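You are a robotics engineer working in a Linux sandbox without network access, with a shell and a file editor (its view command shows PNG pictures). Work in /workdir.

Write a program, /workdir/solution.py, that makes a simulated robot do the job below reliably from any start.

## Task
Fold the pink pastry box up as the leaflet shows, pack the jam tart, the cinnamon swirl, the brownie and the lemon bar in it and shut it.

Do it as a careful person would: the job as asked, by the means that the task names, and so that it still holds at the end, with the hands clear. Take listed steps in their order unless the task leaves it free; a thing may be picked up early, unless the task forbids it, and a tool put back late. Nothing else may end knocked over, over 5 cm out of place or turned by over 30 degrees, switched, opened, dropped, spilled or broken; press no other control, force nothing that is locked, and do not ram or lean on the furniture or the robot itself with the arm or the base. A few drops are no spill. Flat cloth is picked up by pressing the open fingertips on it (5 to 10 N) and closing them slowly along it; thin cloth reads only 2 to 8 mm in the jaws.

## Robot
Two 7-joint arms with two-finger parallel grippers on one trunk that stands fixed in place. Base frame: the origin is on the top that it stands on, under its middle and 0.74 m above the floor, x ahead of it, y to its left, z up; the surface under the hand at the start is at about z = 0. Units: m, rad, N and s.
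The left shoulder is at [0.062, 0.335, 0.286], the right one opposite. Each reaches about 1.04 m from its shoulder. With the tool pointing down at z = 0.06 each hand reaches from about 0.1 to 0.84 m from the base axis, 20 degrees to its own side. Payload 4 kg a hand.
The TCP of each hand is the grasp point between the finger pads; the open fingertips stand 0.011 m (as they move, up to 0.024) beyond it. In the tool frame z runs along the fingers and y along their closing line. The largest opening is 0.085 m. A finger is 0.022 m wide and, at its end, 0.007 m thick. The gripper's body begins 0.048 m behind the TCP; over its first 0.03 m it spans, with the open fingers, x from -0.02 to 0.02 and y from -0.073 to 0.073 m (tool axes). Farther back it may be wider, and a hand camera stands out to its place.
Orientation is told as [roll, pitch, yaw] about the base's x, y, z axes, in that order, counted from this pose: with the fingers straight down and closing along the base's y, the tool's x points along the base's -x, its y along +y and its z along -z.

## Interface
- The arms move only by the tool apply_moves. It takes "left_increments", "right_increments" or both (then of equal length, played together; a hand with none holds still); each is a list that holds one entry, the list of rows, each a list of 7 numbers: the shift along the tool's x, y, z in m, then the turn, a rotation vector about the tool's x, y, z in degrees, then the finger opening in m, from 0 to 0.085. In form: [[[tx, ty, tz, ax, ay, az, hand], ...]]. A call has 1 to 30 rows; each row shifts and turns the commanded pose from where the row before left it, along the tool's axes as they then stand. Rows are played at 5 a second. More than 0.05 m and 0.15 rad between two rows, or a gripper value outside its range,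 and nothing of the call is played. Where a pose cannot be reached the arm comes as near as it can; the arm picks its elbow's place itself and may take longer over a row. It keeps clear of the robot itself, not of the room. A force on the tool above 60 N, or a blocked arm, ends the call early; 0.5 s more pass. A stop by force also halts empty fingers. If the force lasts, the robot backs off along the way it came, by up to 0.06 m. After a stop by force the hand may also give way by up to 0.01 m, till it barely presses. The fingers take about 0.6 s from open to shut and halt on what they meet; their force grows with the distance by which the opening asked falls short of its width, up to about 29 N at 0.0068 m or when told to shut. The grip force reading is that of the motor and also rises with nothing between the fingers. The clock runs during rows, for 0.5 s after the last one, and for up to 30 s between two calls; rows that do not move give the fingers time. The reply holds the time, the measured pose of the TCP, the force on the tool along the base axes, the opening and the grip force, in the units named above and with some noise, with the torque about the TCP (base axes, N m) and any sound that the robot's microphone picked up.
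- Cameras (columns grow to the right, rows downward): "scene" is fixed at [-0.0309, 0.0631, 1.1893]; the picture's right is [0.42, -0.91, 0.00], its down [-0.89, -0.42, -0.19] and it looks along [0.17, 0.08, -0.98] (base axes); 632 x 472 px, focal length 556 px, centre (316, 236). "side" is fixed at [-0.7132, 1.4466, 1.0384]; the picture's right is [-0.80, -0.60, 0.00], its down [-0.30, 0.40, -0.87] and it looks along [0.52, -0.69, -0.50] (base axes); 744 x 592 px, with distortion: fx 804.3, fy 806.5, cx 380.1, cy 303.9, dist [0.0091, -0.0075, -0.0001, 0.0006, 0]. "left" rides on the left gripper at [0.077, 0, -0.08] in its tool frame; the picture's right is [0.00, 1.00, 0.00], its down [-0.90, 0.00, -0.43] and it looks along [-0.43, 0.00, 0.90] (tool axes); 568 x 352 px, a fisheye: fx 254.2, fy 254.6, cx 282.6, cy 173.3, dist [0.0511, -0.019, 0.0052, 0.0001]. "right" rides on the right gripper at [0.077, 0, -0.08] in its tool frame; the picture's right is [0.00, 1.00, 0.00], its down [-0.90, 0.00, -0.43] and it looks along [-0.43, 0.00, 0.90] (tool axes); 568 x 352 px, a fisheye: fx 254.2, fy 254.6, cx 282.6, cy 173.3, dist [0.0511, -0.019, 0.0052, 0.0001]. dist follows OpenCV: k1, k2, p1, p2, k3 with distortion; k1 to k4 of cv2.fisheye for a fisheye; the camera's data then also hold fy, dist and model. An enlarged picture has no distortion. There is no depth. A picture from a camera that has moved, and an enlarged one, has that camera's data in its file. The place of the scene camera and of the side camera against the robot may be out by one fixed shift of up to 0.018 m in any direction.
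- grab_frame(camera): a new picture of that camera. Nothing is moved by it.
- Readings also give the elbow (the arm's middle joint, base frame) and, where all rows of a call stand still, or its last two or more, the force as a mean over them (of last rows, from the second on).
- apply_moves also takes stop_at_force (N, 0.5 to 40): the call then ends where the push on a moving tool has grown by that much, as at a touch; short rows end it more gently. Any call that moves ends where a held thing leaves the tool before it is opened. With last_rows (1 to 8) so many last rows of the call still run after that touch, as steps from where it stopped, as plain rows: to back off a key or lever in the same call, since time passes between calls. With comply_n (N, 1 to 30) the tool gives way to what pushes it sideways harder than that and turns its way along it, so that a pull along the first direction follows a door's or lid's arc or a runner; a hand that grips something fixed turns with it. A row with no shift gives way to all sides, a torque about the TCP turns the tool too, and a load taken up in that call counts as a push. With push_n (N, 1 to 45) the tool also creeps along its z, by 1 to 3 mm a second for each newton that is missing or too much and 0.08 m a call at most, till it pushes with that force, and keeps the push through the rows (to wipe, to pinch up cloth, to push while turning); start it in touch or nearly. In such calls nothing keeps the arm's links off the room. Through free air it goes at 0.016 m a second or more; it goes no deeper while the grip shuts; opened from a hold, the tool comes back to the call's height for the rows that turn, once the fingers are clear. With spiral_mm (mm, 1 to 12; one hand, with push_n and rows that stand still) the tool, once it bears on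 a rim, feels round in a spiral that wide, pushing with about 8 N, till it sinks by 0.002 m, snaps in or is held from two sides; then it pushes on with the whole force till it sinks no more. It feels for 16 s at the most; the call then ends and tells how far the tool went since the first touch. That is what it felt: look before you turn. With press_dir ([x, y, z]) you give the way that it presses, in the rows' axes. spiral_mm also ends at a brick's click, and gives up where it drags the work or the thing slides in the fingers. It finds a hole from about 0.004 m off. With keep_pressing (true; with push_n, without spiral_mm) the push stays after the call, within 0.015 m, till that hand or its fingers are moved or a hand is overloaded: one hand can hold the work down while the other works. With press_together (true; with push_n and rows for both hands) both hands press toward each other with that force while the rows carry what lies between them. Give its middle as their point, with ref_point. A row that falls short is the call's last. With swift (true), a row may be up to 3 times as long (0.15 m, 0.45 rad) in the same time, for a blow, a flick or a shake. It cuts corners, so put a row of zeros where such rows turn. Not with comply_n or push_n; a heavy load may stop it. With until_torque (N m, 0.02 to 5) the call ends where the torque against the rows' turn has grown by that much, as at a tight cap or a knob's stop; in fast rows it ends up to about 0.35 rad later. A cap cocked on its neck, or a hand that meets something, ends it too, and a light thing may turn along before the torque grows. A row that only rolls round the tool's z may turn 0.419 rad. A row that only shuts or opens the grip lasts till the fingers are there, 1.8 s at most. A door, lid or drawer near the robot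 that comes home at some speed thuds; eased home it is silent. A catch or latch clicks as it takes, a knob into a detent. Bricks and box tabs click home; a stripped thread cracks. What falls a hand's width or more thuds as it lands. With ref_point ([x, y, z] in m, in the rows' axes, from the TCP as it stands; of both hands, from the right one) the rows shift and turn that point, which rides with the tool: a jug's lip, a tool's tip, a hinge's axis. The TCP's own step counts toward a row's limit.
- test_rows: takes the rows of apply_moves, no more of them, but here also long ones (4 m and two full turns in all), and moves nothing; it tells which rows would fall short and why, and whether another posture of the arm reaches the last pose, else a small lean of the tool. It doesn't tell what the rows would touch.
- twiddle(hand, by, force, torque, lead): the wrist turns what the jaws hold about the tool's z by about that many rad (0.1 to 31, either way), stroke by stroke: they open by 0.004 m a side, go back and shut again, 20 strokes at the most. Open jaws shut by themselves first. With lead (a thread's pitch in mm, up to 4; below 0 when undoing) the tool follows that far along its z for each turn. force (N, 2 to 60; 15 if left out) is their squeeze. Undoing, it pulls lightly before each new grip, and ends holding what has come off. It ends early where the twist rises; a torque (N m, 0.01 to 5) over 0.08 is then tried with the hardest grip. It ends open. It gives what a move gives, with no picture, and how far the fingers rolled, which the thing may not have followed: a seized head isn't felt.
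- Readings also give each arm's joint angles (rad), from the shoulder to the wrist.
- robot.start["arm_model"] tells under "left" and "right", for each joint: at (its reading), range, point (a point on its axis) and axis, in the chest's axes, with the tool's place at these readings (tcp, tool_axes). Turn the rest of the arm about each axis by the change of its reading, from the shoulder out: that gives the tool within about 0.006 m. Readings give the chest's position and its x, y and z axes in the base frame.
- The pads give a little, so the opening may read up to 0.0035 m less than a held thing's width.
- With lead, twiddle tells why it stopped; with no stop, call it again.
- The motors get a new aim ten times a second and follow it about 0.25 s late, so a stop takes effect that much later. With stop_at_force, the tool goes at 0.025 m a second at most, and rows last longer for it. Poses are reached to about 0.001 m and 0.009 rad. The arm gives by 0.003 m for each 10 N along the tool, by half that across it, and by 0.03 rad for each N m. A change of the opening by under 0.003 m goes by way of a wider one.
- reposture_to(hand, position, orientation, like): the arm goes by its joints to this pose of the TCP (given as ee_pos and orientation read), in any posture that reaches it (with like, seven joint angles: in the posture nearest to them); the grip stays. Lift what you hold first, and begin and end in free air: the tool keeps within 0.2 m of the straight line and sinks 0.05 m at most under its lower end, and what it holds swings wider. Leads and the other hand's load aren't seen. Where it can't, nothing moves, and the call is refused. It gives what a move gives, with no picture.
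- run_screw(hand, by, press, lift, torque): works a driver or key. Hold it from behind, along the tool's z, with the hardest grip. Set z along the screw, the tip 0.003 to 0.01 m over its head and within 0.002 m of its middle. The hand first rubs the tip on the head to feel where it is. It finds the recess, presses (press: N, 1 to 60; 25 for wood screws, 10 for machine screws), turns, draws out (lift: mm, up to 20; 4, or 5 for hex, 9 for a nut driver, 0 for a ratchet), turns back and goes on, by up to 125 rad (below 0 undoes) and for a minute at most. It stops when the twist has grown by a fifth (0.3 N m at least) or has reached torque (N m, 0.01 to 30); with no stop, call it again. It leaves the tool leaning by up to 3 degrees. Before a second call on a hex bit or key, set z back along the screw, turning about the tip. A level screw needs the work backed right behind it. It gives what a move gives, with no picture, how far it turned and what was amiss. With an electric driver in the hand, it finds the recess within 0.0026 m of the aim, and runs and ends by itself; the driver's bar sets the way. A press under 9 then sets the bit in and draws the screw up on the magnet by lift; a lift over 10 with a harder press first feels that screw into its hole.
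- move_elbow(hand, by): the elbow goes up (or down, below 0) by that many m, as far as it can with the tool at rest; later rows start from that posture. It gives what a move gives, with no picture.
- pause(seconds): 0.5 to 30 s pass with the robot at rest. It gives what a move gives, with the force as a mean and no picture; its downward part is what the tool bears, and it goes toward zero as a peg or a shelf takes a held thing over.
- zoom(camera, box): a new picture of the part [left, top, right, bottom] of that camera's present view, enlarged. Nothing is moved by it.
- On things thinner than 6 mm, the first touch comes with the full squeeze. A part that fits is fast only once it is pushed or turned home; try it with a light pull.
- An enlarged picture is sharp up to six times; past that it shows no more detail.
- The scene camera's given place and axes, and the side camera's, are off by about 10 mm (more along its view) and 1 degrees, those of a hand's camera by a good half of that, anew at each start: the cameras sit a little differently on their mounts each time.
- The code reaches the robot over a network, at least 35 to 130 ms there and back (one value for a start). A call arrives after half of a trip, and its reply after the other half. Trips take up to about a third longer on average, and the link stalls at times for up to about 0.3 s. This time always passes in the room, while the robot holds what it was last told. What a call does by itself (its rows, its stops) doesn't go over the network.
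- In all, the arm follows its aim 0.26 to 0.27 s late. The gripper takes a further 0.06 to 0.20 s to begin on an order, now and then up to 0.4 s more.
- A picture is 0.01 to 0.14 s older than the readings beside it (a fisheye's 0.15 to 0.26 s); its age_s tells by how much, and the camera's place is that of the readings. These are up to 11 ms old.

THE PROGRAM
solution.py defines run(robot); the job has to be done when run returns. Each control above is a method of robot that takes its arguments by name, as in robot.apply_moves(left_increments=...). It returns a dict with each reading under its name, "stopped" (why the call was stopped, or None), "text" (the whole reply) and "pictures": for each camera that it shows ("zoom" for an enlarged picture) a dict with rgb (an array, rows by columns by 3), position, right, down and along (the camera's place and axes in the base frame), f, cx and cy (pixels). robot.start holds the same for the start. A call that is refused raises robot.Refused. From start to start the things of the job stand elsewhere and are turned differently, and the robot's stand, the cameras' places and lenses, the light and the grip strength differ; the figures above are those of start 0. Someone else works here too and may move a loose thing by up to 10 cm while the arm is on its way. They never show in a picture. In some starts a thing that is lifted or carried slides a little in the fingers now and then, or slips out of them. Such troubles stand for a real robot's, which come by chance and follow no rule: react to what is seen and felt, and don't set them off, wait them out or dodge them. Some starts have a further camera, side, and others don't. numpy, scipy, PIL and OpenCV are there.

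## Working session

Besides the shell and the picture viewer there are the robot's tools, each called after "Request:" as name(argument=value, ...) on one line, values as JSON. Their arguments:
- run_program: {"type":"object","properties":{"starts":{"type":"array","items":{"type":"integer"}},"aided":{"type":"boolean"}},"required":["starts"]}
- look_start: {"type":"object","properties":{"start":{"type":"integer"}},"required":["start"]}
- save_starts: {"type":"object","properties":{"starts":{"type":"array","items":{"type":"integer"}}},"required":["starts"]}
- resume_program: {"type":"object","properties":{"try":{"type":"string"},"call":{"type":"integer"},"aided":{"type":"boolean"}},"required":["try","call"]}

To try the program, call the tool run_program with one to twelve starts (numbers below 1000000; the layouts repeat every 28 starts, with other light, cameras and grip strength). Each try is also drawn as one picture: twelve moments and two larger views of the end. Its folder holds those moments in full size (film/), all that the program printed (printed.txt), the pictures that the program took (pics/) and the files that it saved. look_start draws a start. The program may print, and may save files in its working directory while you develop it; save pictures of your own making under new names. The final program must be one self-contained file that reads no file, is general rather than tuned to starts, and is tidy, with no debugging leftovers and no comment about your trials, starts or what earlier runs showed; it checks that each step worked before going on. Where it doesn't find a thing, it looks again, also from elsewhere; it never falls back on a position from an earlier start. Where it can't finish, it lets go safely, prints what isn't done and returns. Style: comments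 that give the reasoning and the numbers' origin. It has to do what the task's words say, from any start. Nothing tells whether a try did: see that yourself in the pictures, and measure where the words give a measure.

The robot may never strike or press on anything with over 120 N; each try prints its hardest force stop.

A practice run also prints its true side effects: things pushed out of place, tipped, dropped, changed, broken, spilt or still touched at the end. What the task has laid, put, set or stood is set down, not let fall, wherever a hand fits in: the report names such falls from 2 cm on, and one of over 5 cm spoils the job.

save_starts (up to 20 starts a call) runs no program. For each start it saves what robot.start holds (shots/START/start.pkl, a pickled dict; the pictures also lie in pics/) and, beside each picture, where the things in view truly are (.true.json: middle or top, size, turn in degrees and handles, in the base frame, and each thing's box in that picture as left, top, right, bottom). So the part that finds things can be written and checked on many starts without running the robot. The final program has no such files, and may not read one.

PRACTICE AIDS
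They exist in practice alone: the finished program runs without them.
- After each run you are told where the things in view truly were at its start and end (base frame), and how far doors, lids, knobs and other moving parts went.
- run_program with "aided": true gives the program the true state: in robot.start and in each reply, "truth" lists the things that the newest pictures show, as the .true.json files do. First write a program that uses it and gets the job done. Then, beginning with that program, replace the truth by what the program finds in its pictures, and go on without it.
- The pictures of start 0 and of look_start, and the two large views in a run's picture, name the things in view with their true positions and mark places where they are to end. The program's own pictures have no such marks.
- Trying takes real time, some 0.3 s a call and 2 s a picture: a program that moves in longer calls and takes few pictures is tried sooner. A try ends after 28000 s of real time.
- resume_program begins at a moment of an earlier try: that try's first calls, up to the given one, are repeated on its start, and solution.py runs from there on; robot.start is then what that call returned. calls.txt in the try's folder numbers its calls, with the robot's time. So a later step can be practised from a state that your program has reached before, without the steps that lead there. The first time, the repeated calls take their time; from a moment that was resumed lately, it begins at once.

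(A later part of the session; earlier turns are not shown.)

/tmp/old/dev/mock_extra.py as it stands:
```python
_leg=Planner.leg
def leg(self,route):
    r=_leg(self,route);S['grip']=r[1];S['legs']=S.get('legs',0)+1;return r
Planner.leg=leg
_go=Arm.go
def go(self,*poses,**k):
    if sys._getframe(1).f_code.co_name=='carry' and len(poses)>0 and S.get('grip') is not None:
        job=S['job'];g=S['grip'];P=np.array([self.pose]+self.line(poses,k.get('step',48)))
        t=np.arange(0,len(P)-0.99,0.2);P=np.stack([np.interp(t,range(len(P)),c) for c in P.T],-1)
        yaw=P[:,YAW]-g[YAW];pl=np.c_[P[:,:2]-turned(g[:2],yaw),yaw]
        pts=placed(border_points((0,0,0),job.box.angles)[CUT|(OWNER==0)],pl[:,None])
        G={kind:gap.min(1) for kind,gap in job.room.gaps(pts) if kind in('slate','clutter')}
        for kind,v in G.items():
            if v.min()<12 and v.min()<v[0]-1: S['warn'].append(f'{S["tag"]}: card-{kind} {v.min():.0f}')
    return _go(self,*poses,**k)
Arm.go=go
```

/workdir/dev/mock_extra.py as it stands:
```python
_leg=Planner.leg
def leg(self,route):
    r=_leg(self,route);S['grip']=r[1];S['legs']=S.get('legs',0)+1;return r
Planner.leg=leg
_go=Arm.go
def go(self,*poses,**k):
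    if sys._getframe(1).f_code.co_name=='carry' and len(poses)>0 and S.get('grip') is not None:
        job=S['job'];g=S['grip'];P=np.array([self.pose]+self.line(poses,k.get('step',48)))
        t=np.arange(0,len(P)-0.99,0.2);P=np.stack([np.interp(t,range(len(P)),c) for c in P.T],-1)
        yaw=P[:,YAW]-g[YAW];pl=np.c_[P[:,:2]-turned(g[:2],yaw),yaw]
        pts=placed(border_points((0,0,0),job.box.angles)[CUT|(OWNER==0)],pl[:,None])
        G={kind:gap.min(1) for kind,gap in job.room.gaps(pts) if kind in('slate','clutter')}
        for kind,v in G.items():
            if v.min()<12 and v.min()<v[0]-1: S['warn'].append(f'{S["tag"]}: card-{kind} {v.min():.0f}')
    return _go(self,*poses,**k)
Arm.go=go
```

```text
truly, at the start (base frame, m): pink pastry box middle [0.214, -0.008, 0.001], turned -92.0 degrees; jam tart middle [0.354, -0.252, 0.018], turned 130.0 degrees; pink pastry box inside top [0.215, -0.008, 0.002], turned -92.0 degrees; cinnamon swirl middle [0.297, -0.191, 0.019], turned 170.0 degrees; brownie middle [0.28, -0.311, 0.018], turned 138.0 degrees; lemon bar middle [0.226, -0.249, 0.018], turned 50.0 degrees; pink pastry box lid flap middle [0.485, -0.02, 0.001], turned to 0.0 degrees (shut 90.0, open 0.0); pink pastry box lid middle [0.399, -0.016, 0.001], turned to 0.0 degrees (shut 90.0, open 0.0); pink pastry box right lid wing middle [0.398, -0.114, 0.001], turned to -0.0 degrees (shut 90.0, open 0.0); pink pastry box left lid wing middle [0.406, 0.082, 0.001], turned to 0.0 degrees (shut 90.0, open 0.0); pink pastry box back wall middle [0.308, -0.012, 0.001], turned to 0.0 degrees (shut 90.0, open 0.0); pink pastry box right back ear middle [0.303, -0.12, 0.001], turned to -0.0 degrees (shut 90.0, open 0.0); pink pastry box left back ear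 middle [0.312, 0.096, 0.001], turned to 0.0 degrees (shut 90.0, open 0.0); serving slate middle [0.29, -0.251, 0.005], turned 130.0 degrees
truly, at the end (base frame, m): pink pastry box middle [0.177, 0.108, 0.001], turned -103.0 degrees; jam tart middle [0.201, 0.067, 0.011], turned 172.0 degrees; pink pastry box inside top [0.179, 0.108, 0.002], turned -103.0 degrees; cinnamon swirl middle [0.218, 0.123, 0.011], turned -11.0 degrees; brownie middle [0.176, 0.153, 0.011], turned 62.0 degrees; lemon bar middle [0.162, 0.095, 0.011], turned 62.0 degrees; pink pastry box wall top middle [0.114, 0.122, 0.055], turned to 89.7 degrees (shut 90.0, open 0.0); pink pastry box front wall middle [0.112, 0.123, 0.028], turned to 89.5 degrees (shut 90.0, open 0.0); pink pastry box inner wall middle [0.117, 0.122, 0.028], turned to 89.5 degrees (shut 90.0, open 0.0); pink pastry box lid flap middle [0.12, 0.121, 0.028], turned to 86.0 degrees (shut 90.0, open 0.0); pink pastry box lid middle [0.183, 0.107, 0.053], turned to 93.9 degrees (shut 90.0, open 0.0); pink pastry box right front ear middle [0.103, 0.072, 0.028], turned to 89.6 degrees (shut 90.0, open 0.0); pink pastry box left front ear middle [0.125, 0.173, 0.028], turned to 89.6 degrees (shut 90.0, open 0.0); pink pastry box left lid wing middle [0.197, 0.184, 0.032], turned to 88.1 degrees (shut 90.0, open 0.0); pink pastry box left side middle [0.195, 0.187, 0.028], turned to 89.6 degrees (shut 90.0, open 0.0); pink pastry box left back ear middle [0.252, 0.145, 0.028], turned to 89.5 degrees (shut 90.0, open 0.0)
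truly, parts that move: pink pastry box lid flap turns from 90 (shut) to 0 (open) degrees: 0 at the start, -1.4 to 115.3 on the way, 86 at the end; pink pastry box lid turns from 90 (shut) to 0 (open) degrees: 0 at the start, -0.7 to 93.9 on the way, 93.9 at the end; pink pastry box right lid wing turns from 90 (shut) to 0 (open) degrees: -0 at the start, -0.1 to 150.6 on the way, 88.6 at the end; pink pastry box left lid wing turns from 90 (shut) to 0 (open) degrees: 0 at the start, 0 to 147.1 on the way, 88.1 at the end; pink pastry box back wall turns from 90 (shut) to 0 (open) degrees: 0 at the start, -0.3 to 90.5 on the way, 87.9 at the end; pink pastry box right back ear turns from 90 (shut) to 0 (open) degrees: -0 at the start, -16.7 to 153.7 on the way, 89.8 at the end; pink pastry box left back ear turns from 90 (shut) to 0 (open) degrees: 0 at the start, -11.1 to 149.6 on the way, 89.5 at the end; pink pastry box right side turns from 90 (shut) to 0 (open) degrees: -0.1 at the start, -0.1 to 145.2 on the way, 89.7 at the end
While trying to pack the pastries: the pastry has slipped out of the left hand.
The box is folded, packed and shut.

start 205: the program ran to its end; ended at 1391 s after 622 calls; force stops 0; side effects: none; picture: runs/062_start205/film.png
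truly, at the start (base frame, m): pink pastry box middle [0.163, 0.117, 0.001], turned -107.0 degrees; jam tart middle [0.219, -0.152, 0.017], turned 82.0 degrees; pink pastry box inside top [0.164, 0.117, 0.002], turned -107.0 degrees; cinnamon swirl middle [0.227, -0.068, 0.019], turned 122.0 degrees; brownie middle [0.127, -0.137, 0.018], turned 90.0 degrees; lemon bar middle [0.136, -0.055, 0.019], turned 2.0 degrees; pink pastry box lid middle [0.34, 0.063, 0.001], turned to 0.0 degrees (shut 90.0, open 0.0); pink pastry box lid flap middle [0.422, 0.038, 0.001], turned to -0.0 degrees (shut 90.0, open 0.0); pink pastry box left lid wing middle [0.372, 0.156, 0.001], turned to 0.0 degrees (shut 90.0, open 0.0); pink pastry box right lid wing middle [0.314, -0.032, 0.001], turned to -0.0 degrees (shut 90.0, open 0.0); pink pastry box back wall middle [0.253, 0.09, 0.001], turned to 0.0 degrees (shut 90.0, open 0.0); pink pastry box left back ear middle [0.284, 0.193, 0.001], turned to 0.0 degrees (shut 90.0, open 0.0); pink pastry box right back ear middle [0.221, -0.013, 0.001], turned to 0.0 degrees (shut 90.0, open 0.0); serving slate middle [0.178, -0.104, 0.005], turned 82.0 degrees; pink pastry box left side middle [0.195, 0.221, 0.001], turned to -0.0 degrees (shut 90.0, open 0.0); pink pastry box right side middle [0.131, 0.014, 0.001], turned to -0.1 degrees (shut 90.0, open 0.0)
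truly, at the end (base frame, m): pink pastry box middle [0.412, -0.075, 0.001], turned -4.0 degrees; jam tart middle [0.449, -0.052, 0.011], turned 121.0 degrees; cinnamon swirl middle [0.39, -0.038, 0.011], turned -145.0 degrees; brownie middle [0.368, -0.083, 0.011], turned 161.0 degrees; lemon bar middle [0.426, -0.094, 0.011], turned 161.0 degrees; pink pastry box wall top middle [0.408, -0.14, 0.055], turned to 92.1 degrees (shut 90.0, open 0.0); pink pastry box lid flap middle [0.408, -0.134, 0.032], turned to 87.5 degrees (shut 90.0, open 0.0); pink pastry box front wall middle [0.408, -0.142, 0.028], turned to 89.5 degrees (shut 90.0, open 0.0); pink pastry box lid middle [0.412, -0.069, 0.055], turned to 92.4 degrees (shut 90.0, open 0.0); pink pastry box inner wall middle [0.408, -0.137, 0.028], turned to 87.1 degrees (shut 90.0, open 0.0); pink pastry box right front ear middle [0.46, -0.143, 0.028], turned to 89.6 degrees (shut 90.0, open 0.0); pink pastry box left lid wing middle [0.334, -0.068, 0.034], turned to 88.1 degrees (shut 90.0, open 0.0); pink pastry box left side middle [0.331, -0.07, 0.028], turned to 89.4 degrees (shut 90.0, open 0.0); pink pastry box left back ear middle [0.364, -0.007, 0.028], turned to 89.5 degrees (shut 90.0, open 0.0); pink pastry box back wall middle [0.416, -0.007, 0.028], turned to 87.8 degrees (shut 90.0, open 0.0); pink pastry box right side middle [0.493, -0.08, 0.028], turned to 89.4 degrees (shut 90.0, open 0.0)
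truly, parts that move: pink pastry box lid turns from 90 (shut) to 0 (open) degrees: 0 at the start, -0.8 to 92.4 on the way, 92.4 at the end; pink pastry box lid flap turns from 90 (shut) to 0 (open) degrees: -0 at the start, -2.1 to 118.9 on the way, 87.5 at the end; pink pastry box left lid wing turns from 90 (shut) to 0 (open) degrees: 0 at the start, 0 to 147.8 on the way, 88.1 at the end; pink pastry box right lid wing turns from 90 (shut) to 0 (open) degrees: -0 at the start, -0.1 to 150.4 on the way, 89 at the end; pink pastry box back wall turns from 90 (shut) to 0 (open) degrees: 0 at the start, -0.2 to 90.5 on the way, 87.8 at the end; pink pastry box left back ear turns from 90 (shut) to 0 (open) degrees: 0 at the start, -10.3 to 151.7 on the way, 89.5 at the end; pink pastry box right back ear turns from 90 (shut) to 0 (open) degrees: 0 at the start, -13.4 to 151.2 on the way, 89.5 at the end; pink pastry box left side turns from 90 (shut) to 0 (open) degrees: -0 at the start, -0 to 142.8 on the way, 89.4 at the end
The box is folded, packed and shut.

start 206: the program ran to its end; ended at 1297 s after 574 calls; force stops 0; side effects: none; picture: runs/062_start206/film.png
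truly, at the start (base frame, m): pink pastry box middle [0.136, 0.159, 0.001], turned -127.0 degrees; jam tart middle [0.176, -0.207, 0.017], turned 88.0 degrees; pink pastry box inside top [0.137, 0.159, 0.002], turned -127.0 degrees; cinnamon swirl middle [0.175, -0.123, 0.017], turned 128.0 degrees; brownie middle [0.082, -0.201, 0.017], turned 96.0 degrees; lemon bar middle [0.083, -0.118, 0.017], turned 8.0 degrees; pink pastry box lid flap middle [0.352, -0.004, 0.001], turned to 0.0 degrees (shut 90.0, open 0.0); pink pastry box left lid wing middle [0.345, 0.125, 0.001], turned to 0.0 degrees (shut 90.0, open 0.0); pink pastry box lid middle [0.283, 0.048, 0.001], turned to 0.0 degrees (shut 90.0, open 0.0); pink pastry box right lid wing middle [0.227, -0.032, 0.001], turned to 0.0 degrees (shut 90.0, open 0.0); pink pastry box left back ear middle [0.275, 0.189, 0.001], turned to 0.0 degrees (shut 90.0, open 0.0); pink pastry box back wall middle [0.211, 0.103, 0.001], turned to -0.0 degrees (shut 90.0, open 0.0); pink pastry box right back ear middle [0.146, 0.017, 0.001], turned to 0.0 degrees (shut 90.0, open 0.0); pink pastry box left side middle [0.201, 0.246, 0.001], turned to -0.0 degrees (shut 90.0, open 0.0)
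truly, at the end (base frame, m): pink pastry box middle [0.223, 0.062, 0.001], turned -132.0 degrees; jam tart middle [0.176, -0.207, 0.017], turned 88.0 degrees; pink pastry box inside top [0.224, 0.061, 0.002], turned -132.0 degrees; cinnamon swirl middle [0.175, -0.123, 0.017], turned 128.0 degrees; brownie middle [0.082, -0.201, 0.017], turned 96.0 degrees; lemon bar middle [0.083, -0.118, 0.017], turned 8.0 degrees; serving slate middle [0.13, -0.163, 0.004], turned 88.0 degrees; pink pastry box right side middle [0.169, 0.001, 0.028], turned to 89.7 degrees (shut 90.0, open 0.0); pink pastry box right lid wing middle [0.306, -0.116, 0.049], turned to 87.7 degrees (shut 90.0, open 0.0); pink pastry box right back ear middle [0.237, -0.021, 0.028], turned to 89.0 degrees (shut 90.0, open 0.0); pink pastry box right front ear middle [0.14, 0.066, 0.028], turned to 89.6 degrees (shut 90.0, open 0.0); pink pastry box back wall middle [0.293, 0.0, 0.007], turned to 13.7 degrees (shut 90.0, open 0.0); pink pastry box wall top middle [0.174, 0.105, 0.055], turned to 88.1 degrees (shut 90.0, open 0.0); pink pastry box lid middle [0.359, -0.059, 0.028], turned to -0.9 degrees (shut 90.0, open 0.0); pink pastry box inner wall middle [0.176, 0.103, 0.029], turned to 91.2 degrees (shut 90.0, open 0.0); pink pastry box front wall middle [0.173, 0.107, 0.028], turned to 89.5 degrees (shut 90.0, open 0.0)
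truly, parts that move: pink pastry box lid flap turns from 90 (shut) to 0 (open) degrees: 0 at the start, -2.4 to 118 on the way, 68.7 at the end; pink pastry box left lid wing turns from 90 (shut) to 0 (open) degrees: 0 at the start, 0 to 149.3 on the way, 88.1 at the end; pink pastry box lid turns from 90 (shut) to 0 (open) degrees: 0 at the start, -0.9 to 7.1 on the way, -0.9 at the end; pink pastry box right lid wing turns from 90 (shut) to 0 (open) degrees: 0 at the start, 0 to 149.2 on the way, 87.7 at the end; pink pastry box left back ear turns from 90 (shut) to 0 (open) degrees: 0 at the start, -14.4 to 150.8 on the way, 88.3 at the end; pink pastry box back wall turns from 90 (shut) to 0 (open) degrees: -0 at the start, -0.3 to 87 on the way, 13.7 at the end; pink pastry box right back ear turns from 90 (shut) to 0 (open) degrees: 0 at the start, -11.8 to 151.3 on the way, 89 at the end; pink pastry box left side turns from 90 (shut) to 0 (open) degrees: -0 at the start, -0 to 144.9 on the way, 90.1 at the end
While trying to pack the pastries: the left arm fell short.
While trying to pack the pastries: the left arm fell short.
While trying to pack the pastries: the left arm fell short.
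While trying to pack the pastries: the left arm fell short.
While trying to pack the pastries: the left arm fell short.
While trying to pack the pastries: the left arm fell short.
Not done: pack the pastries; get under the lid; shut the lid.

start 207: the program ran to its end; ended at 1218 s after 555 calls; force stops 0; side effects: none; picture: runs/062_start207/film.png
truly, at the start (base frame, m): pink pastry box middle [0.246, 0.163, 0.001], turned 44.0 degrees; jam tart middle [0.261, -0.271, 0.017], turned 24.0 degrees; pink pastry box inside top [0.245, 0.164, 0.002], turned 44.0 degrees; cinnamon swirl middle [0.336, -0.234, 0.017], turned 64.0 degrees; brownie middle [0.224, -0.185, 0.017], turned 32.0 degrees; lemon bar middle [0.299, -0.149, 0.017], turned -56.0 degrees; pink pastry box right front ear middle [0.389, 0.171, 0.001], turned to -0.0 degrees (shut 90.0, open 0.0); pink pastry box inner wall middle [0.352, 0.054, 0.001], turned to -0.0 degrees (shut 90.0, open 0.0); pink pastry box wall top middle [0.332, 0.074, 0.001], turned to -0.0 degrees (shut 90.0, open 0.0); pink pastry box front wall middle [0.312, 0.095, 0.001], turned to -0.0 degrees (shut 90.0, open 0.0); serving slate middle [0.28, -0.211, 0.004], turned 24.0 degrees; pink pastry box right side middle [0.323, 0.238, 0.001], turned to -0.0 degrees (shut 90.0, open 0.0); pink pastry box left front ear middle [0.234, 0.021, 0.001], turned to -0.0 degrees (shut 90.0, open 0.0); pink pastry box right back ear middle [0.258, 0.305, 0.001], turned to 0.0 degrees (shut 90.0, open 0.0)
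truly, at the end (base frame, m): pink pastry box middle [0.469, -0.135, 0.001], turned 4.0 degrees; jam tart middle [0.502, -0.108, 0.011], turned 71.0 degrees; pink pastry box inside top [0.469, -0.134, 0.002], turned 4.0 degrees; cinnamon swirl middle [0.445, -0.107, 0.011], turned 167.0 degrees; brownie middle [0.427, -0.151, 0.011], turned 169.0 degrees; lemon bar middle [0.489, -0.149, 0.011], turned 170.0 degrees; pink pastry box wall top middle [0.474, -0.2, 0.055], turned to 90.3 degrees (shut 90.0, open 0.0); pink pastry box lid flap middle [0.473, -0.194, 0.031], turned to 87.3 degrees (shut 90.0, open 0.0); pink pastry box front wall middle [0.474, -0.202, 0.028], turned to 89.5 degrees (shut 90.0, open 0.0); pink pastry box inner wall middle [0.474, -0.197, 0.028], turned to 88.9 degrees (shut 90.0, open 0.0); pink pastry box right front ear middle [0.526, -0.196, 0.028], turned to 89.6 degrees (shut 90.0, open 0.0); pink pastry box left front ear middle [0.422, -0.204, 0.028], turned to 89.6 degrees (shut 90.0, open 0.0); pink pastry box lid middle [0.469, -0.13, 0.055], turned to 92.6 degrees (shut 90.0, open 0.0); pink pastry box left lid wing middle [0.391, -0.138, 0.034], turned to 88.1 degrees (shut 90.0, open 0.0); pink pastry box left side middle [0.388, -0.141, 0.028], turned to 89.7 degrees (shut 90.0, open 0.0); pink pastry box right lid wing middle [0.547, -0.127, 0.034], turned to 88.2 degrees (shut 90.0, open 0.0)
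truly, parts that move: pink pastry box right front ear turns from 90 (shut) to 0 (open) degrees: -0 at the start, -19.4 to 141.3 on the way, 89.6 at the end; pink pastry box inner wall turns from 90 (shut) to 0 (open) degrees: -0 at the start, -0 to 105.1 on the way, 88.9 at the end; pink pastry box wall top turns from 90 (shut) to 0 (open) degrees: -0 at the start, -0 to 101.4 on the way, 90.3 at the end; pink pastry box front wall turns from 90 (shut) to 0 (open) degrees: -0 at the start, -0 to 90.6 on the way, 89.5 at the end; pink pastry box right side turns from 90 (shut) to 0 (open) degrees: -0 at the start, -0 to 146.1 on the way, 89.4 at the end; pink pastry box left front ear turns from 90 (shut) to 0 (open) degrees: -0 at the start, -14.9 to 140.6 on the way, 89.6 at the end; pink pastry box right back ear turns from 90 (shut) to 0 (open) degrees: 0 at the start, -19.3 to 147.9 on the way, 89.5 at the end; pink pastry box left side turns from 90 (shut) to 0 (open) degrees: -0 at the start, -0 to 145.1 on the way, 89.7 at the end
The box is folded, packed and shut.

start 209: the program ran to its end; ended at 1201 s after 536 calls; force stops 0; side effects: none; picture: runs/062_start209/film.png
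truly, at the start (base frame, m): pink pastry box middle [0.289, 0.04, 0.001], turned -66.0 degrees; jam tart middle [0.324, -0.26, 0.017], turned 139.0 degrees; pink pastry box inside top [0.29, 0.041, 0.002], turned -66.0 degrees; cinnamon swirl middle [0.258, -0.208, 0.017], turned 179.0 degrees; brownie middle [0.261, -0.33, 0.017], turned 147.0 degrees; lemon bar middle [0.197, -0.277, 0.017], turned 59.0 degrees; pink pastry box right side middle [0.333, -0.059, 0.001], turned to -0.0 degrees (shut 90.0, open 0.0); pink pastry box right back ear middle [0.418, -0.02, 0.001], turned to 0.0 degrees (shut 90.0, open 0.0); pink pastry box right front ear middle [0.247, -0.097, 0.001], turned to -0.0 degrees (shut 90.0, open 0.0); pink pastry box back wall middle [0.375, 0.078, 0.001], turned to -0.0 degrees (shut 90.0, open 0.0); pink pastry box right lid wing middle [0.5, 0.027, 0.001], turned to 0.0 degrees (shut 90.0, open 0.0); pink pastry box front wall middle [0.203, 0.002, 0.001], turned to -0.0 degrees (shut 90.0, open 0.0); pink pastry box lid middle [0.458, 0.115, 0.001], turned to 0.0 degrees (shut 90.0, open 0.0); pink pastry box wall top middle [0.176, -0.01, 0.001], turned to -0.0 degrees (shut 90.0, open 0.0); pink pastry box inner wall middle [0.149, -0.022, 0.001], turned to -0.0 degrees (shut 90.0, open 0.0); pink pastry box left side middle [0.245, 0.139, 0.001], turned to -0.0 degrees (shut 90.0, open 0.0)
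truly, at the end (base frame, m): pink pastry box middle [0.175, 0.13, 0.001], turned -97.0 degrees; jam tart middle [0.201, 0.092, 0.011], turned -96.0 degrees; pink pastry box inside top [0.177, 0.13, 0.002], turned -97.0 degrees; cinnamon swirl middle [0.211, 0.149, 0.011], turned 2.0 degrees; brownie middle [0.169, 0.174, 0.011], turned 67.0 degrees; lemon bar middle [0.156, 0.111, 0.011], turned 68.0 degrees; pink pastry box lid middle [0.181, 0.129, 0.054], turned to 93.5 degrees (shut 90.0, open 0.0); pink pastry box wall top middle [0.111, 0.138, 0.055], turned to 87.9 degrees (shut 90.0, open 0.0); pink pastry box right lid wing middle [0.168, 0.052, 0.033], turned to 88.5 degrees (shut 90.0, open 0.0); pink pastry box right back ear middle [0.233, 0.07, 0.028], turned to 89.5 degrees (shut 90.0, open 0.0); pink pastry box back wall middle [0.243, 0.122, 0.028], turned to 87.8 degrees (shut 90.0, open 0.0); pink pastry box right side middle [0.165, 0.05, 0.028], turned to 90.1 degrees (shut 90.0, open 0.0); pink pastry box left back ear middle [0.246, 0.174, 0.028], turned to 89.5 degrees (shut 90.0, open 0.0); pink pastry box left lid wing middle [0.188, 0.207, 0.033], turned to 89.6 degrees (shut 90.0, open 0.0); pink pastry box lid flap middle [0.117, 0.137, 0.029], turned to 86.4 degrees (shut 90.0, open 0.0); pink pastry box inner wall middle [0.114, 0.138, 0.029], turned to 91.3 degrees (shut 90.0, open 0.0)
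truly, parts that move: pink pastry box right side turns from 90 (shut) to 0 (open) degrees: -0 at the start, -0 to 144.3 on the way, 90.1 at the end; pink pastry box right back ear turns from 90 (shut) to 0 (open) degrees: 0 at the start, -13.2 to 150.9 on the way, 89.5 at the end; pink pastry box right front ear turns from 90 (shut) to 0 (open) degrees: -0 at the start, -13.2 to 145 on the way, 89.6 at the end; pink pastry box back wall turns from 90 (shut) to 0 (open) degrees: -0 at the start, -0.1 to 90.5 on the way, 87.8 at the end; pink pastry box right lid wing turns from 90 (shut) to 0 (open) degrees: 0 at the start, 0 to 150.4 on the way, 88.5 at the end; pink pastry box front wall turns from 90 (shut) to 0 (open) degrees: -0 at the start, -0.1 to 90.5 on the way, 89.5 at the end; pink pastry box lid turns from 90 (shut) to 0 (open) degrees: 0 at the start, -0.6 to 93.7 on the way, 93.5 at the end; pink pastry box wall top turns from 90 (shut) to 0 (open) degrees: -0 at the start, -0 to 102.2 on the way, 87.9 at the end
While trying to shut the lid: the lid stands at only 83 degrees.
The box is folded, packed and shut.

start 210: the program ran to its end; ended at 1150 s after 536 calls; force stops 0; side effects: none; picture: runs/062_start210/film.png
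truly, at the start (base frame, m): pink pastry box middle [0.289, 0.087, 0.001], turned -66.0 degrees; jam tart middle [0.233, -0.218, 0.017], turned 79.0 degrees; pink pastry box inside top [0.29, 0.087, 0.002], turned -66.0 degrees; cinnamon swirl middle [0.245, -0.135, 0.017], turned 119.0 degrees; brownie middle [0.141, -0.199, 0.017], turned 87.0 degrees; lemon bar middle [0.155, -0.117, 0.017], turned -1.0 degrees; pink pastry box right lid wing middle [0.501, 0.074, 0.001], turned to 0.0 degrees (shut 90.0, open 0.0); pink pastry box lid middle [0.457, 0.162, 0.001], turned to 0.0 degrees (shut 90.0, open 0.0); pink pastry box right back ear middle [0.418, 0.026, 0.001], turned to 0.0 degrees (shut 90.0, open 0.0); pink pastry box lid flap middle [0.536, 0.197, 0.001], turned to 0.0 degrees (shut 90.0, open 0.0); pink pastry box back wall middle [0.375, 0.125, 0.001], turned to -0.0 degrees (shut 90.0, open 0.0); pink pastry box left lid wing middle [0.421, 0.253, 0.001], turned to 0.0 degrees (shut 90.0, open 0.0); pink pastry box right side middle [0.333, -0.012, 0.001], turned to -0.0 degrees (shut 90.0, open 0.0); pink pastry box left back ear middle [0.33, 0.223, 0.001], turned to 0.0 degrees (shut 90.0, open 0.0)
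truly, at the end (base frame, m): pink pastry box middle [0.401, 0.066, 0.001], turned -166.0 degrees; jam tart middle [0.373, 0.023, 0.011], turned 136.0 degrees; pink pastry box inside top [0.401, 0.064, 0.002], turned -166.0 degrees; cinnamon swirl middle [0.432, 0.04, 0.011], turned -129.0 degrees; brownie middle [0.437, 0.088, 0.011], turned -1.0 degrees; lemon bar middle [0.382, 0.076, 0.011], turned 179.0 degrees; pink pastry box wall top middle [0.385, 0.129, 0.055], turned to 89.7 degrees (shut 90.0, open 0.0); pink pastry box front wall middle [0.385, 0.131, 0.028], turned to 89.5 degrees (shut 90.0, open 0.0); pink pastry box lid flap middle [0.387, 0.123, 0.031], turned to 87.2 degrees (shut 90.0, open 0.0); pink pastry box inner wall middle [0.386, 0.126, 0.028], turned to 89.5 degrees (shut 90.0, open 0.0); pink pastry box left front ear middle [0.436, 0.141, 0.028], turned to 89.6 degrees (shut 90.0, open 0.0); pink pastry box right front ear middle [0.335, 0.116, 0.028], turned to 89.6 degrees (shut 90.0, open 0.0); pink pastry box lid middle [0.402, 0.06, 0.055], turned to 92.6 degrees (shut 90.0, open 0.0); pink pastry box left lid wing middle [0.478, 0.082, 0.034], turned to 88.2 degrees (shut 90.0, open 0.0); pink pastry box right lid wing middle [0.326, 0.044, 0.034], turned to 88.3 degrees (shut 90.0, open 0.0); pink pastry box left side middle [0.48, 0.085, 0.028], turned to 89.9 degrees (shut 90.0, open 0.0)
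truly, parts that move: pink pastry box right lid wing turns from 90 (shut) to 0 (open) degrees: 0 at the start, 0 to 149.8 on the way, 88.3 at the end; pink pastry box lid turns from 90 (shut) to 0 (open) degrees: 0 at the start, -0.6 to 92.6 on the way, 92.6 at the end; pink pastry box right back ear turns from 90 (shut) to 0 (open) degrees: 0 at the start, -10.5 to 153.4 on the way, 89.5 at the end; pink pastry box lid flap turns from 90 (shut) to 0 (open) degrees: 0 at the start, -2.4 to 120.3 on the way, 87.2 at the end; pink pastry box back wall turns from 90 (shut) to 0 (open) degrees: -0 at the start, -0.1 to 90.5 on the way, 87.8 at the end; pink pastry box left lid wing turns from 90 (shut) to 0 (open) degrees: 0 at the start, 0 to 149.1 on the way, 88.2 at the end; pink pastry box right side turns from 90 (shut) to 0 (open) degrees: -0 at the start, -0 to 142.9 on the way, 90.1 at the end; pink pastry box left back ear turns from 90 (shut) to 0 (open) degrees: 0 at the start, -16.3 to 149.7 on the way, 89.5 at the end
The box is folded, packed and shut.

start 211: the program ran to its end; ended at 1234 s after 570 calls; force stops 0; side effects: none; picture: runs/062_start211/film.png
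truly, at the start (base frame, m): pink pastry box middle [0.195, 0.016, 0.001], turned -108.0 degrees; jam tart middle [0.317, -0.301, 0.017], turned 68.0 degrees; pink pastry box inside top [0.196, 0.016, 0.002], turned -108.0 degrees; cinnamon swirl middle [0.346, -0.222, 0.019], turned 108.0 degrees; brownie middle [0.231, -0.264, 0.018], turned 76.0 degrees; lemon bar middle [0.261, -0.186, 0.018], turned -12.0 degrees; pink pastry box lid flap middle [0.453, -0.066, 0.001], turned to 0.0 degrees (shut 90.0, open 0.0); pink pastry box lid middle [0.371, -0.04, 0.001], turned to 0.0 degrees (shut 90.0, open 0.0); pink pastry box right lid wing middle [0.345, -0.134, 0.001], turned to 0.0 degrees (shut 90.0, open 0.0); pink pastry box left lid wing middle [0.404, 0.053, 0.001], turned to 0.0 degrees (shut 90.0, open 0.0); pink pastry box back wall middle [0.285, -0.012, 0.001], turned to 0.0 degrees (shut 90.0, open 0.0); pink pastry box right back ear middle [0.252, -0.115, 0.001], turned to -0.0 degrees (shut 90.0, open 0.0); serving slate middle [0.289, -0.244, 0.005], turned 68.0 degrees; pink pastry box left back ear middle [0.317, 0.091, 0.001], turned to 0.0 degrees (shut 90.0, open 0.0); pink pastry box right side middle [0.162, -0.087, 0.001], turned to -0.1 degrees (shut 90.0, open 0.0); pink pastry box left side middle [0.228, 0.119, 0.001], turned to 0.0 degrees (shut 90.0, open 0.0)
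truly, at the end (base frame, m): pink pastry box middle [0.509, 0.004, 0.001], turned -177.0 degrees; jam tart middle [0.478, -0.024, 0.011], turned -47.0 degrees; pink pastry box inside top [0.509, 0.003, 0.002], turned -177.0 degrees; cinnamon swirl middle [0.537, -0.028, 0.011], turned 30.0 degrees; brownie middle [0.553, 0.019, 0.011], turned 167.0 degrees; lemon bar middle [0.493, 0.019, 0.011], turned -11.0 degrees; pink pastry box wall top middle [0.505, 0.069, 0.055], turned to 88.9 degrees (shut 90.0, open 0.0); pink pastry box lid flap middle [0.505, 0.062, 0.031], turned to 87.3 degrees (shut 90.0, open 0.0); pink pastry box front wall middle [0.505, 0.071, 0.028], turned to 89.5 degrees (shut 90.0, open 0.0); pink pastry box inner wall middle [0.505, 0.066, 0.029], turned to 90.4 degrees (shut 90.0, open 0.0); pink pastry box lid middle [0.509, -0.002, 0.055], turned to 92.5 degrees (shut 90.0, open 0.0); pink pastry box left front ear middle [0.557, 0.072, 0.028], turned to 89.6 degrees (shut 90.0, open 0.0); pink pastry box right lid wing middle [0.431, -0.003, 0.034], turned to 89.4 degrees (shut 90.0, open 0.0); pink pastry box right side middle [0.428, -0.001, 0.028], turned to 89.8 degrees (shut 90.0, open 0.0); pink pastry box right back ear middle [0.461, -0.064, 0.028], turned to 89.5 degrees (shut 90.0, open 0.0); pink pastry box left lid wing middle [0.587, 0.006, 0.034], turned to 88.1 degrees (shut 90.0, open 0.0)
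truly, parts that move: pink pastry box lid flap turns from 90 (shut) to 0 (open) degrees: 0 at the start, -2 to 118.8 on the way, 87.3 at the end; pink pastry box lid turns from 90 (shut) to 0 (open) degrees: 0 at the start, -0.6 to 92.7 on the way, 92.5 at the end; pink pastry box right lid wing turns from 90 (shut) to 0 (open) degrees: 0 at the start, -0.4 to 151.4 on the way, 89.4 at the end; pink pastry box left lid wing turns from 90 (shut) to 0 (open) degrees: 0 at the start, 0 to 148 on the way, 88.1 at the end; pink pastry box back wall turns from 90 (shut) to 0 (open) degrees: 0 at the start, -0.4 to 90.5 on the way, 87.8 at the end; pink pastry box right back ear turns from 90 (shut) to 0 (open) degrees: -0 at the start, -12.7 to 151.6 on the way, 89.5 at the end; pink pastry box left back ear turns from 90 (shut) to 0 (open) degrees: 0 at the start, -17.4 to 152 on the way, 89.5 at the end; pink pastry box right side turns from 90 (shut) to 0 (open) degrees: -0.1 at the start, -0.2 to 144 on the way, 89.8 at the end
The box is folded, packed and shut.

start 219: the program ran to its end; ended at 1274 s after 567 calls; force stops 0; side effects: none; picture: runs/062_start219/film.png
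truly, at the start (base frame, m): pink pastry box middle [0.216, 0.207, 0.001], turned -114.0 degrees; jam tart middle [0.26, -0.117, 0.017], turned 136.0 degrees; pink pastry box inside top [0.217, 0.207, 0.002], turned -114.0 degrees; cinnamon swirl middle [0.197, -0.061, 0.017], turned 176.0 degrees; brownie middle [0.193, -0.183, 0.017], turned 144.0 degrees; lemon bar middle [0.132, -0.126, 0.017], turned 56.0 degrees; pink pastry box left lid wing middle [0.428, 0.221, 0.001], turned to 0.0 degrees (shut 90.0, open 0.0); pink pastry box lid middle [0.385, 0.133, 0.001], turned to 0.0 degrees (shut 90.0, open 0.0); pink pastry box lid flap middle [0.464, 0.098, 0.001], turned to 0.0 degrees (shut 90.0, open 0.0); pink pastry box left back ear middle [0.345, 0.268, 0.001], turned to 0.0 degrees (shut 90.0, open 0.0); pink pastry box back wall middle [0.302, 0.169, 0.001], turned to -0.0 degrees (shut 90.0, open 0.0); pink pastry box right lid wing middle [0.349, 0.042, 0.001], turned to 0.0 degrees (shut 90.0, open 0.0); pink pastry box left side middle [0.259, 0.306, 0.001], turned to -0.0 degrees (shut 90.0, open 0.0); pink pastry box right back ear middle [0.258, 0.071, 0.001], turned to 0.0 degrees (shut 90.0, open 0.0); pink pastry box right side middle [0.173, 0.108, 0.001], turned to -0.0 degrees (shut 90.0, open 0.0); pink pastry box left front ear middle [0.173, 0.343, 0.001], turned to -0.0 degrees (shut 90.0, open 0.0)
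truly, at the end (base frame, m): pink pastry box middle [0.427, -0.065, 0.001], turned 10.0 degrees; jam tart middle [0.455, -0.035, 0.011], turned -172.0 degrees; pink pastry box inside top [0.427, -0.064, 0.002], turned 10.0 degrees; cinnamon swirl middle [0.396, -0.038, 0.011], turned -76.0 degrees; brownie middle [0.386, -0.085, 0.011], turned 174.0 degrees; lemon bar middle [0.446, -0.08, 0.011], turned -5.0 degrees; pink pastry box wall top middle [0.438, -0.13, 0.055], turned to 90.5 degrees (shut 90.0, open 0.0); pink pastry box lid flap middle [0.437, -0.123, 0.032], turned to 87.5 degrees (shut 90.0, open 0.0); pink pastry box front wall middle [0.438, -0.132, 0.028], turned to 89.5 degrees (shut 90.0, open 0.0); pink pastry box inner wall middle [0.437, -0.127, 0.028], turned to 88.7 degrees (shut 90.0, open 0.0); pink pastry box right front ear middle [0.489, -0.121, 0.028], turned to 89.6 degrees (shut 90.0, open 0.0); pink pastry box left front ear middle [0.386, -0.138, 0.028], turned to 89.6 degrees (shut 90.0, open 0.0); pink pastry box lid middle [0.426, -0.06, 0.055], turned to 92.4 degrees (shut 90.0, open 0.0); pink pastry box left lid wing middle [0.349, -0.076, 0.034], turned to 88.1 degrees (shut 90.0, open 0.0); pink pastry box left side middle [0.347, -0.079, 0.028], turned to 89.5 degrees (shut 90.0, open 0.0); pink pastry box right lid wing middle [0.503, -0.05, 0.034], turned to 89.8 degrees (shut 90.0, open 0.0)
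truly, parts that move: pink pastry box left lid wing turns from 90 (shut) to 0 (open) degrees: 0 at the start, 0 to 148 on the way, 88.1 at the end; pink pastry box lid turns from 90 (shut) to 0 (open) degrees: 0 at the start, -0.7 to 92.5 on the way, 92.4 at the end; pink pastry box lid flap turns from 90 (shut) to 0 (open) degrees: 0 at the start, -2.2 to 120.4 on the way, 87.5 at the end; pink pastry box left back ear turns from 90 (shut) to 0 (open) degrees: 0 at the start, -19.1 to 153.8 on the way, 89.5 at the end; pink pastry box back wall turns from 90 (shut) to 0 (open) degrees: -0 at the start, -0.1 to 90.5 on the way, 87.8 at the end; pink pastry box right lid wing turns from 90 (shut) to 0 (open) degrees: 0 at the start, 0 to 152.3 on the way, 89.8 at the end; pink pastry box left side turns from 90 (shut) to 0 (open) degrees: -0 at the start, -0 to 146.1 on the way, 89.5 at the end; pink pastry box right back ear turns from 90 (shut) to 0 (open) degrees: 0 at the start, -14.8 to 150.8 on the way, 89.5 at the end
The box is folded, packed and shut.

start 223: the program ran to its end; ended at 1242 s after 561 calls; force stops 0; side effects: none; picture: runs/062_start223/film.png
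truly, at the start (base frame, m): pink pastry box middle [0.17, 0.166, 0.001], turned -131.0 degrees; jam tart middle [0.098, -0.208, 0.017], turned 82.0 degrees; pink pastry box inside top [0.171, 0.165, 0.002], turned -131.0 degrees; cinnamon swirl middle [0.106, -0.125, 0.017], turned 122.0 degrees; brownie middle [0.006, -0.193, 0.017], turned 90.0 degrees; lemon bar middle [0.015, -0.111, 0.017], turned 2.0 degrees; pink pastry box lid flap middle [0.375, -0.012, 0.001], turned to 0.0 degrees (shut 90.0, open 0.0); pink pastry box lid middle [0.31, 0.045, 0.001], turned to 0.0 degrees (shut 90.0, open 0.0); pink pastry box right lid wing middle [0.248, -0.032, 0.001], turned to 0.0 degrees (shut 90.0, open 0.0); pink pastry box left lid wing middle [0.377, 0.117, 0.001], turned to 0.0 degrees (shut 90.0, open 0.0); pink pastry box back wall middle [0.241, 0.104, 0.001], turned to -0.0 degrees (shut 90.0, open 0.0); pink pastry box right back ear middle [0.17, 0.023, 0.001], turned to 0.0 degrees (shut 90.0, open 0.0); pink pastry box left back ear middle [0.311, 0.186, 0.001], turned to 0.0 degrees (shut 90.0, open 0.0); pink pastry box right side middle [0.099, 0.084, 0.001], turned to -0.0 degrees (shut 90.0, open 0.0); pink pastry box left side middle [0.241, 0.247, 0.001], turned to -0.0 degrees (shut 90.0, open 0.0); serving slate middle [0.057, -0.16, 0.004], turned 82.0 degrees
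truly, at the end (base frame, m): pink pastry box middle [0.405, -0.028, 0.001], turned -177.0 degrees; jam tart middle [0.378, -0.054, 0.011], turned 8.0 degrees; pink pastry box inside top [0.405, -0.03, 0.002], turned -177.0 degrees; cinnamon swirl middle [0.434, -0.064, 0.011], turned -130.0 degrees; brownie middle [0.45, -0.015, 0.011], turned -12.0 degrees; lemon bar middle [0.386, -0.01, 0.011], turned -11.0 degrees; pink pastry box wall top middle [0.401, 0.037, 0.055], turned to 89.2 degrees (shut 90.0, open 0.0); pink pastry box lid flap middle [0.401, 0.03, 0.031], turned to 87.3 degrees (shut 90.0, open 0.0); pink pastry box front wall middle [0.401, 0.039, 0.028], turned to 89.5 degrees (shut 90.0, open 0.0); pink pastry box inner wall middle [0.401, 0.034, 0.028], turned to 90.0 degrees (shut 90.0, open 0.0); pink pastry box right front ear middle [0.349, 0.033, 0.028], turned to 89.6 degrees (shut 90.0, open 0.0); pink pastry box left front ear middle [0.453, 0.039, 0.028], turned to 89.6 degrees (shut 90.0, open 0.0); pink pastry box lid middle [0.405, -0.034, 0.055], turned to 92.6 degrees (shut 90.0, open 0.0); pink pastry box right lid wing middle [0.328, -0.035, 0.034], turned to 90.0 degrees (shut 90.0, open 0.0); pink pastry box right side middle [0.324, -0.033, 0.028], turned to 89.9 degrees (shut 90.0, open 0.0); pink pastry box right back ear middle [0.356, -0.096, 0.028], turned to 89.5 degrees (shut 90.0, open 0.0)
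truly, parts that move: pink pastry box lid flap turns from 90 (shut) to 0 (open) degrees: 0 at the start, -1.5 to 113.6 on the way, 87.3 at the end; pink pastry box lid turns from 90 (shut) to 0 (open) degrees: 0 at the start, -0.7 to 92.7 on the way, 92.6 at the end; pink pastry box right lid wing turns from 90 (shut) to 0 (open) degrees: 0 at the start, 0 to 152.9 on the way, 90 at the end; pink pastry box left lid wing turns from 90 (shut) to 0 (open) degrees: 0 at the start, 0 to 149.4 on the way, 88.1 at the end; pink pastry box back wall turns from 90 (shut) to 0 (open) degrees: -0 at the start, -0.1 to 90.5 on the way, 87.8 at the end; pink pastry box right back ear turns from 90 (shut) to 0 (open) degrees: 0 at the start, -7.5 to 150.2 on the way, 89.5 at the end; pink pastry box left back ear turns from 90 (shut) to 0 (open) degrees: 0 at the start, -11.4 to 150.2 on the way, 89.5 at the end; pink pastry box right side turns from 90 (shut) to 0 (open) degrees: -0 at the start, -0 to 141.4 on the way, 89.9 at the end
While trying to pack the pastries: the pastry has slipped out of the left hand.
The box is folded, packed and shut.
```

```bash
cd /workdir; cmp solution.py <(cat src/?_*.py) && cp solution.py dev/solution_062.py; ls runs/062_start206 runs/062_start206/film; tail -110 runs/062_start206/calls.txt | awk '{printf "%s %s %s; ", $1,$2,$4} END {print ""}'; cat dev/mockall.sh; sed -n 1,200p dev/mock.py
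```

```text
runs/062_start206:
calls.txt
film
film.png
pics
printed.txt
solution.py

runs/062_start206/film:
00_0s.png
01_52s.png
02_86s.png
03_130s.png
04_187s.png
05_282s.png
06_418s.png
07_590s.png
08_814s.png
09_960s.png
10_1127s.png
11_1297s.png
465 1030.6 apply_moves; 466 1030.6 grab_frame; 467 1030.7 grab_frame; 468 1031.0 test_rows; 469 1032.4 apply_moves; 470 1035.8 apply_moves; 471 1039.9 apply_moves; 472 1048.4 pause; 473 1050.6 apply_moves; 474 1052.0 apply_moves; 475 1053.6 apply_moves; 476 1056.0 apply_moves; 477 1056.1 grab_frame; 478 1064.3 apply_moves; 479 1067.2 reposture_to; 480 1069.6 apply_moves; 481 1069.7 grab_frame; 482 1071.2 apply_moves; 483 1073.8 apply_moves; 484 1075.0 apply_moves; 485 1078.2 apply_moves; 486 1079.5 apply_moves; 487 1081.1 apply_moves; 488 1081.1 grab_frame; 489 1089.3 apply_moves; 490 1091.8 move_elbow; 491 1094.5 reposture_to; 492 1102.1 apply_moves; 493 1103.3 apply_moves; 494 1104.1 apply_moves; 495 1108.5 apply_moves; 496 1109.7 apply_moves; 497 1113.9 apply_moves; 498 1113.9 grab_frame; 499 1121.0 apply_moves; 500 1122.2 apply_moves; 501 1123.0 apply_moves; 502 1127.2 apply_moves; 503 1130.1 reposture_to; 504 1131.3 apply_moves; 505 1135.3 apply_moves; 506 1135.3 grab_frame; 507 1142.1 apply_moves; 508 1142.2 grab_frame; 509 1143.7 apply_moves; 510 1146.3 apply_moves; 511 1147.5 apply_moves; 512 1149.7 apply_moves; 513 1151.0 apply_moves; 514 1152.6 apply_moves; 515 1152.7 grab_frame; 516 1159.0 apply_moves; 517 1160.2 apply_moves; 518 1161.0 apply_moves; 519 1165.2 apply_moves; 520 1167.7 reposture_to; 521 1168.9 apply_moves; 522 1173.2 apply_moves; 523 1173.2 grab_frame; 524 1179.8 apply_moves; 525 1179.8 grab_frame; 526 1181.3 apply_moves; 527 1183.9 apply_moves; 528 1185.1 apply_moves; 529 1187.7 apply_moves; 530 1189.0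 apply_moves; 531 1190.6 apply_moves; 532 1190.7 grab_frame; 533 1197.3 apply_moves; 534 1198.5 apply_moves; 535 1200.0 apply_moves; 536 1205.0 apply_moves; 537 1207.5 reposture_to; 538 1208.8 apply_moves; 539 1214.6 apply_moves; 540 1214.7 grab_frame; 541 1222.0 apply_moves; 542 1225.2 apply_moves; 543 1225.2 grab_frame; 544 1226.8 apply_moves; 545 1229.4 apply_moves; 546 1230.6 apply_moves; 547 1233.0 apply_moves; 548 1234.3 apply_moves; 549 1235.9 apply_moves; 550 1235.9 grab_frame; 551 1242.4 apply_moves; 552 1243.6 apply_moves; 553 1244.3 apply_moves; 554 1248.5 apply_moves; 555 1250.8 reposture_to; 556 1252.0 apply_moves; 557 1255.2 apply_moves; 558 1255.3 grab_frame; 559 1263.7 apply_moves; 560 1265.5 move_elbow; 561 1265.6 grab_frame; 562 1267.1 apply_moves; 563 1269.7 apply_moves; 564 1270.9 apply_moves; 565 1275.7 apply_moves; 566 1277.0 apply_moves; 567 1278.6 apply_moves; 568 1278.6 grab_frame; 569 1286.7 apply_moves; 570 1292.1 apply_moves; 571 1293.3 apply_moves; 572 1294.8 apply_moves; 573 1296.0 apply_moves; 574 1296.8 apply_moves; 
#!/bin/bash
cd /workdir
OMP_NUM_THREADS=1 python3 dev/mock.py $(seq 0 2 27) > /tmp/m0.txt 2>&1 &
OMP_NUM_THREADS=1 python3 dev/mock.py $(seq 1 2 27) > /tmp/m1.txt 2>&1
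wait
cat /tmp/m0.txt /tmp/m1.txt | tr '\n' ' ' | sed -E "s/--- /\n/g; s/The box is folded, packed and shut./OK/g; s/'rows': [0-9]+, 'calls': [0-9]+, 'pics': [0-9]+, //g; s/ +/ /g; s/shove[^]]*\][^]]*\][^]]*\] [-0-9.]*/shove/g; s/rescue[^)]*\)[^)]*\)\)/rescue/g" | sort -n | cut -c1-260
# kinematic dry run of the planning: python3 dev/mock.py [-v] starts...
import pickle,sys,time,glob,json,os
_dir=os.getcwd()
exec(compile("".join(open(f).read() for f in sorted(glob.glob('src/?_*.py'))),'/workdir/solution.py','exec'))
np.set_printoptions(precision=0,suppress=True,linewidth=200)
ROOMS=pickle.load(open('dev/rooms0.pkl','rb'))
VERB='-v' in sys.argv
class Bot:
    class Refused(Exception): pass
S={}
def setup(job,s):
    r=ROOMS[s];G=Room.GRID;room=job.room
    corners=cv2.boxPoints(cv2.minAreaRect(G.xy[r['free']].astype('f4')))
    table=G.drawn([corners])>0
    a,b=sorted(corners[np.argsort(corners[:,0])[2:]],key=lambda c:c[1])
    wx=545 if s in(9,10,23) else 595 if s in(11,26,27) else 645
    room.obstacles['wall']=(wx-G.xy[...,0],np.inf);table&=G.xy[...,0]<wx
    room.obstacles['near edge']=(G.xy[...,0]+70+WALL,CARD)
    hole=ndimage.binary_opening(table&~r['free']&(G.xy[...,0]>200)&(G.xy[...,1]>-100),np.ones((16,16)))
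    hole=ndimage.binary_dilation(hole,iterations=3)&~r['free']
    room.set_clutter((hole|~table)&(G.xy[...,0]>=90))
    room.move_slate(r['slate']);job.box.expect_place(r['box'],1)
    for p in job.pastries: p.place=r['pastries'][p.name].copy();p.seen=True
def read(self,key):
    if not hasattr(self,'axes'): return np.array(self.link.readings[f'{self.side}_{key}'],float)
    if key=='ee_pos': return self.pose[:3]/1000
    if key=='elbow': return self.balls(self.pose)[len(HAND_BALLS)+2]/1000
    return np.array(0.)
_sync=Arm.sync
def sync(self):
    if not hasattr(self,'axes'): _sync(self)
def play(self,path,push=None,**o):
    job=S['job'];P=np.array(path);S['rows']+=len(P);S['calls']+=1+(len(P)-1)//30
    span=length(self.to_wrist(P));roll=self.roll(P)
    if span.min()<245 or span.max()>735 or roll.min()<5 or roll.max()>355:
        raise Trouble(f'MOCK short {self.side} span {span.min():.0f} {span.max():.0f} roll {roll.min():.0f} {roll.max():.0f} {P[-1]}')
    B=self.balls(P);oth=job.planner.other(self).present_balls()
    g=gap_between(B,oth).min()
    if g<-12: S['warn'].append(f'{S["tag"]}: arms {g:.0f}')
    for kind,gap in job.room.gaps(B):
        m=(gap-RADII)[...,slice(None) if kind in('wall','clutter') else HAND].min()
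        if m<-3 and kind!='slate': S['warn'].append(f'{S["tag"]}: {kind} {m:.0f}')
    self.pose=P[-1].copy();self.axes=tool_axes(self.pose);return True
def touch_down(self,h): self.pose[Z]+=h-self.tip()[2]
def jaws(self): return self.pose[GRIP]+4 if self.pose[GRIP]>20 else 2.
def press(self,f,keep=False):
    if keep and self.tip()[2]<14: touch_down(self,CARD+11*abs(np.sin(np.radians(self.pose[LEAN]))))
    elif keep: self.pose[Z]-=5
Arm.read,Arm.sync,Arm.play,Arm.touch_down,Arm.jaws,Arm.press=read,sync,play,touch_down,jaws,press
Arm.feel=lambda self,shift,f:self.play([self.pose+np.append(shift,[0,0,0])])
PushUp.lift_edge=lambda *a:None
Link.clicks=property(lambda s:time.time(),lambda s,v:None)
Arm.rehearse=lambda *a:None
Arm.straighten=lambda *a,**k:None
Link.wait=lambda *a:None
Job.view=lambda s,a:S.__setitem__('pics',S['pics']+1)
Tracker.explain=lambda *a,**k:True
Tracker.spread=lambda *a:0
def locate(self,views,centre,radius,foot,**k):
    S['w']=self.size[-1];self.seen=True;self.foot=foot
    if foot==CARD: self.place=centre.copy()
    return True
Pastry.locate=locate
def measure(self,views):
    if S.get('shoved') is not None: self.move_slate(S.pop('shoved'))
    return True
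Room.measure_slate=measure
_shove=Planner.shove
def shove(self,origin):
    arm,poses=_shove(self,origin);d=self.room.slate[:2]-poses[0,:2];t=poses[-1,GRIP]/2-5
    S['shoved']=self.room.slate+np.append(t*d/length(d),0)
    print('   shove',arm.side,poses[0],poses[-1,GRIP],local(poses[0,:2],self.room.slate),local(poses[0,:2],self.box.place),self.off_slate(border_points(self.box.place,self.box.angles)))
    return arm,poses
Planner.shove=shove
_rescue=Job.rescue
def rescue(self,p):
    print('   rescue',p.name,p.place,self.surroundings(p).into_the_open()[1:]);_rescue(self,p)
Job.rescue=rescue
_choose=Planner.choose
def choose(self,options):
    t=time.time();o,h,route=_choose(self,options)
    S['tag']=o.tag[0].panel if isinstance(o.tag,tuple) else 'take'
    if len(route)>1: S['moves']+=1
    if VERB: print('  ',S['tag'],o.arm.side[0],o.poses[1][3:5],None if h is None else h[1][[0,1,3,4]],route[0],route[-1] if len(route)>1 else 'stay',f'{time.time()-t:.1f}s')
    return o,h,route
Planner.choose=choose
if os.path.exists('dev/mock_extra.py'): exec(open('dev/mock_extra.py').read())
def one(s):
    r=Bot();r.start=pickle.load(open(f'shots/{s}/start.pkl','rb'))
    job=Job(r);S.update(job=job,rows=0,calls=0,pics=0,moves=0,warn=[],tag='survey',w=0)
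    def survey():
        setup(job,s)
        for side,x,y,yaw in job.SURVEY:
            a=job.arms[list(SHOULDERS).index(side)];a.pose=np.array([x,y,HIGH,yaw,0,0.]);a.axes=tool_axes(a.pose)
    job.survey=survey
    t=time.time();print(f'--- {s}',end=' ' if not VERB else '\n');job.run()
    print('   ',{k:S[k] for k in('rows','calls','pics','moves')},f'{time.time()-t:.0f}s',sorted(set(S["warn"]))[:9],flush=True)
if __name__=='__main__':
    for s in [int(a) for a in sys.argv[1:] if a[0]!='-'] or range(28): one(s)
```

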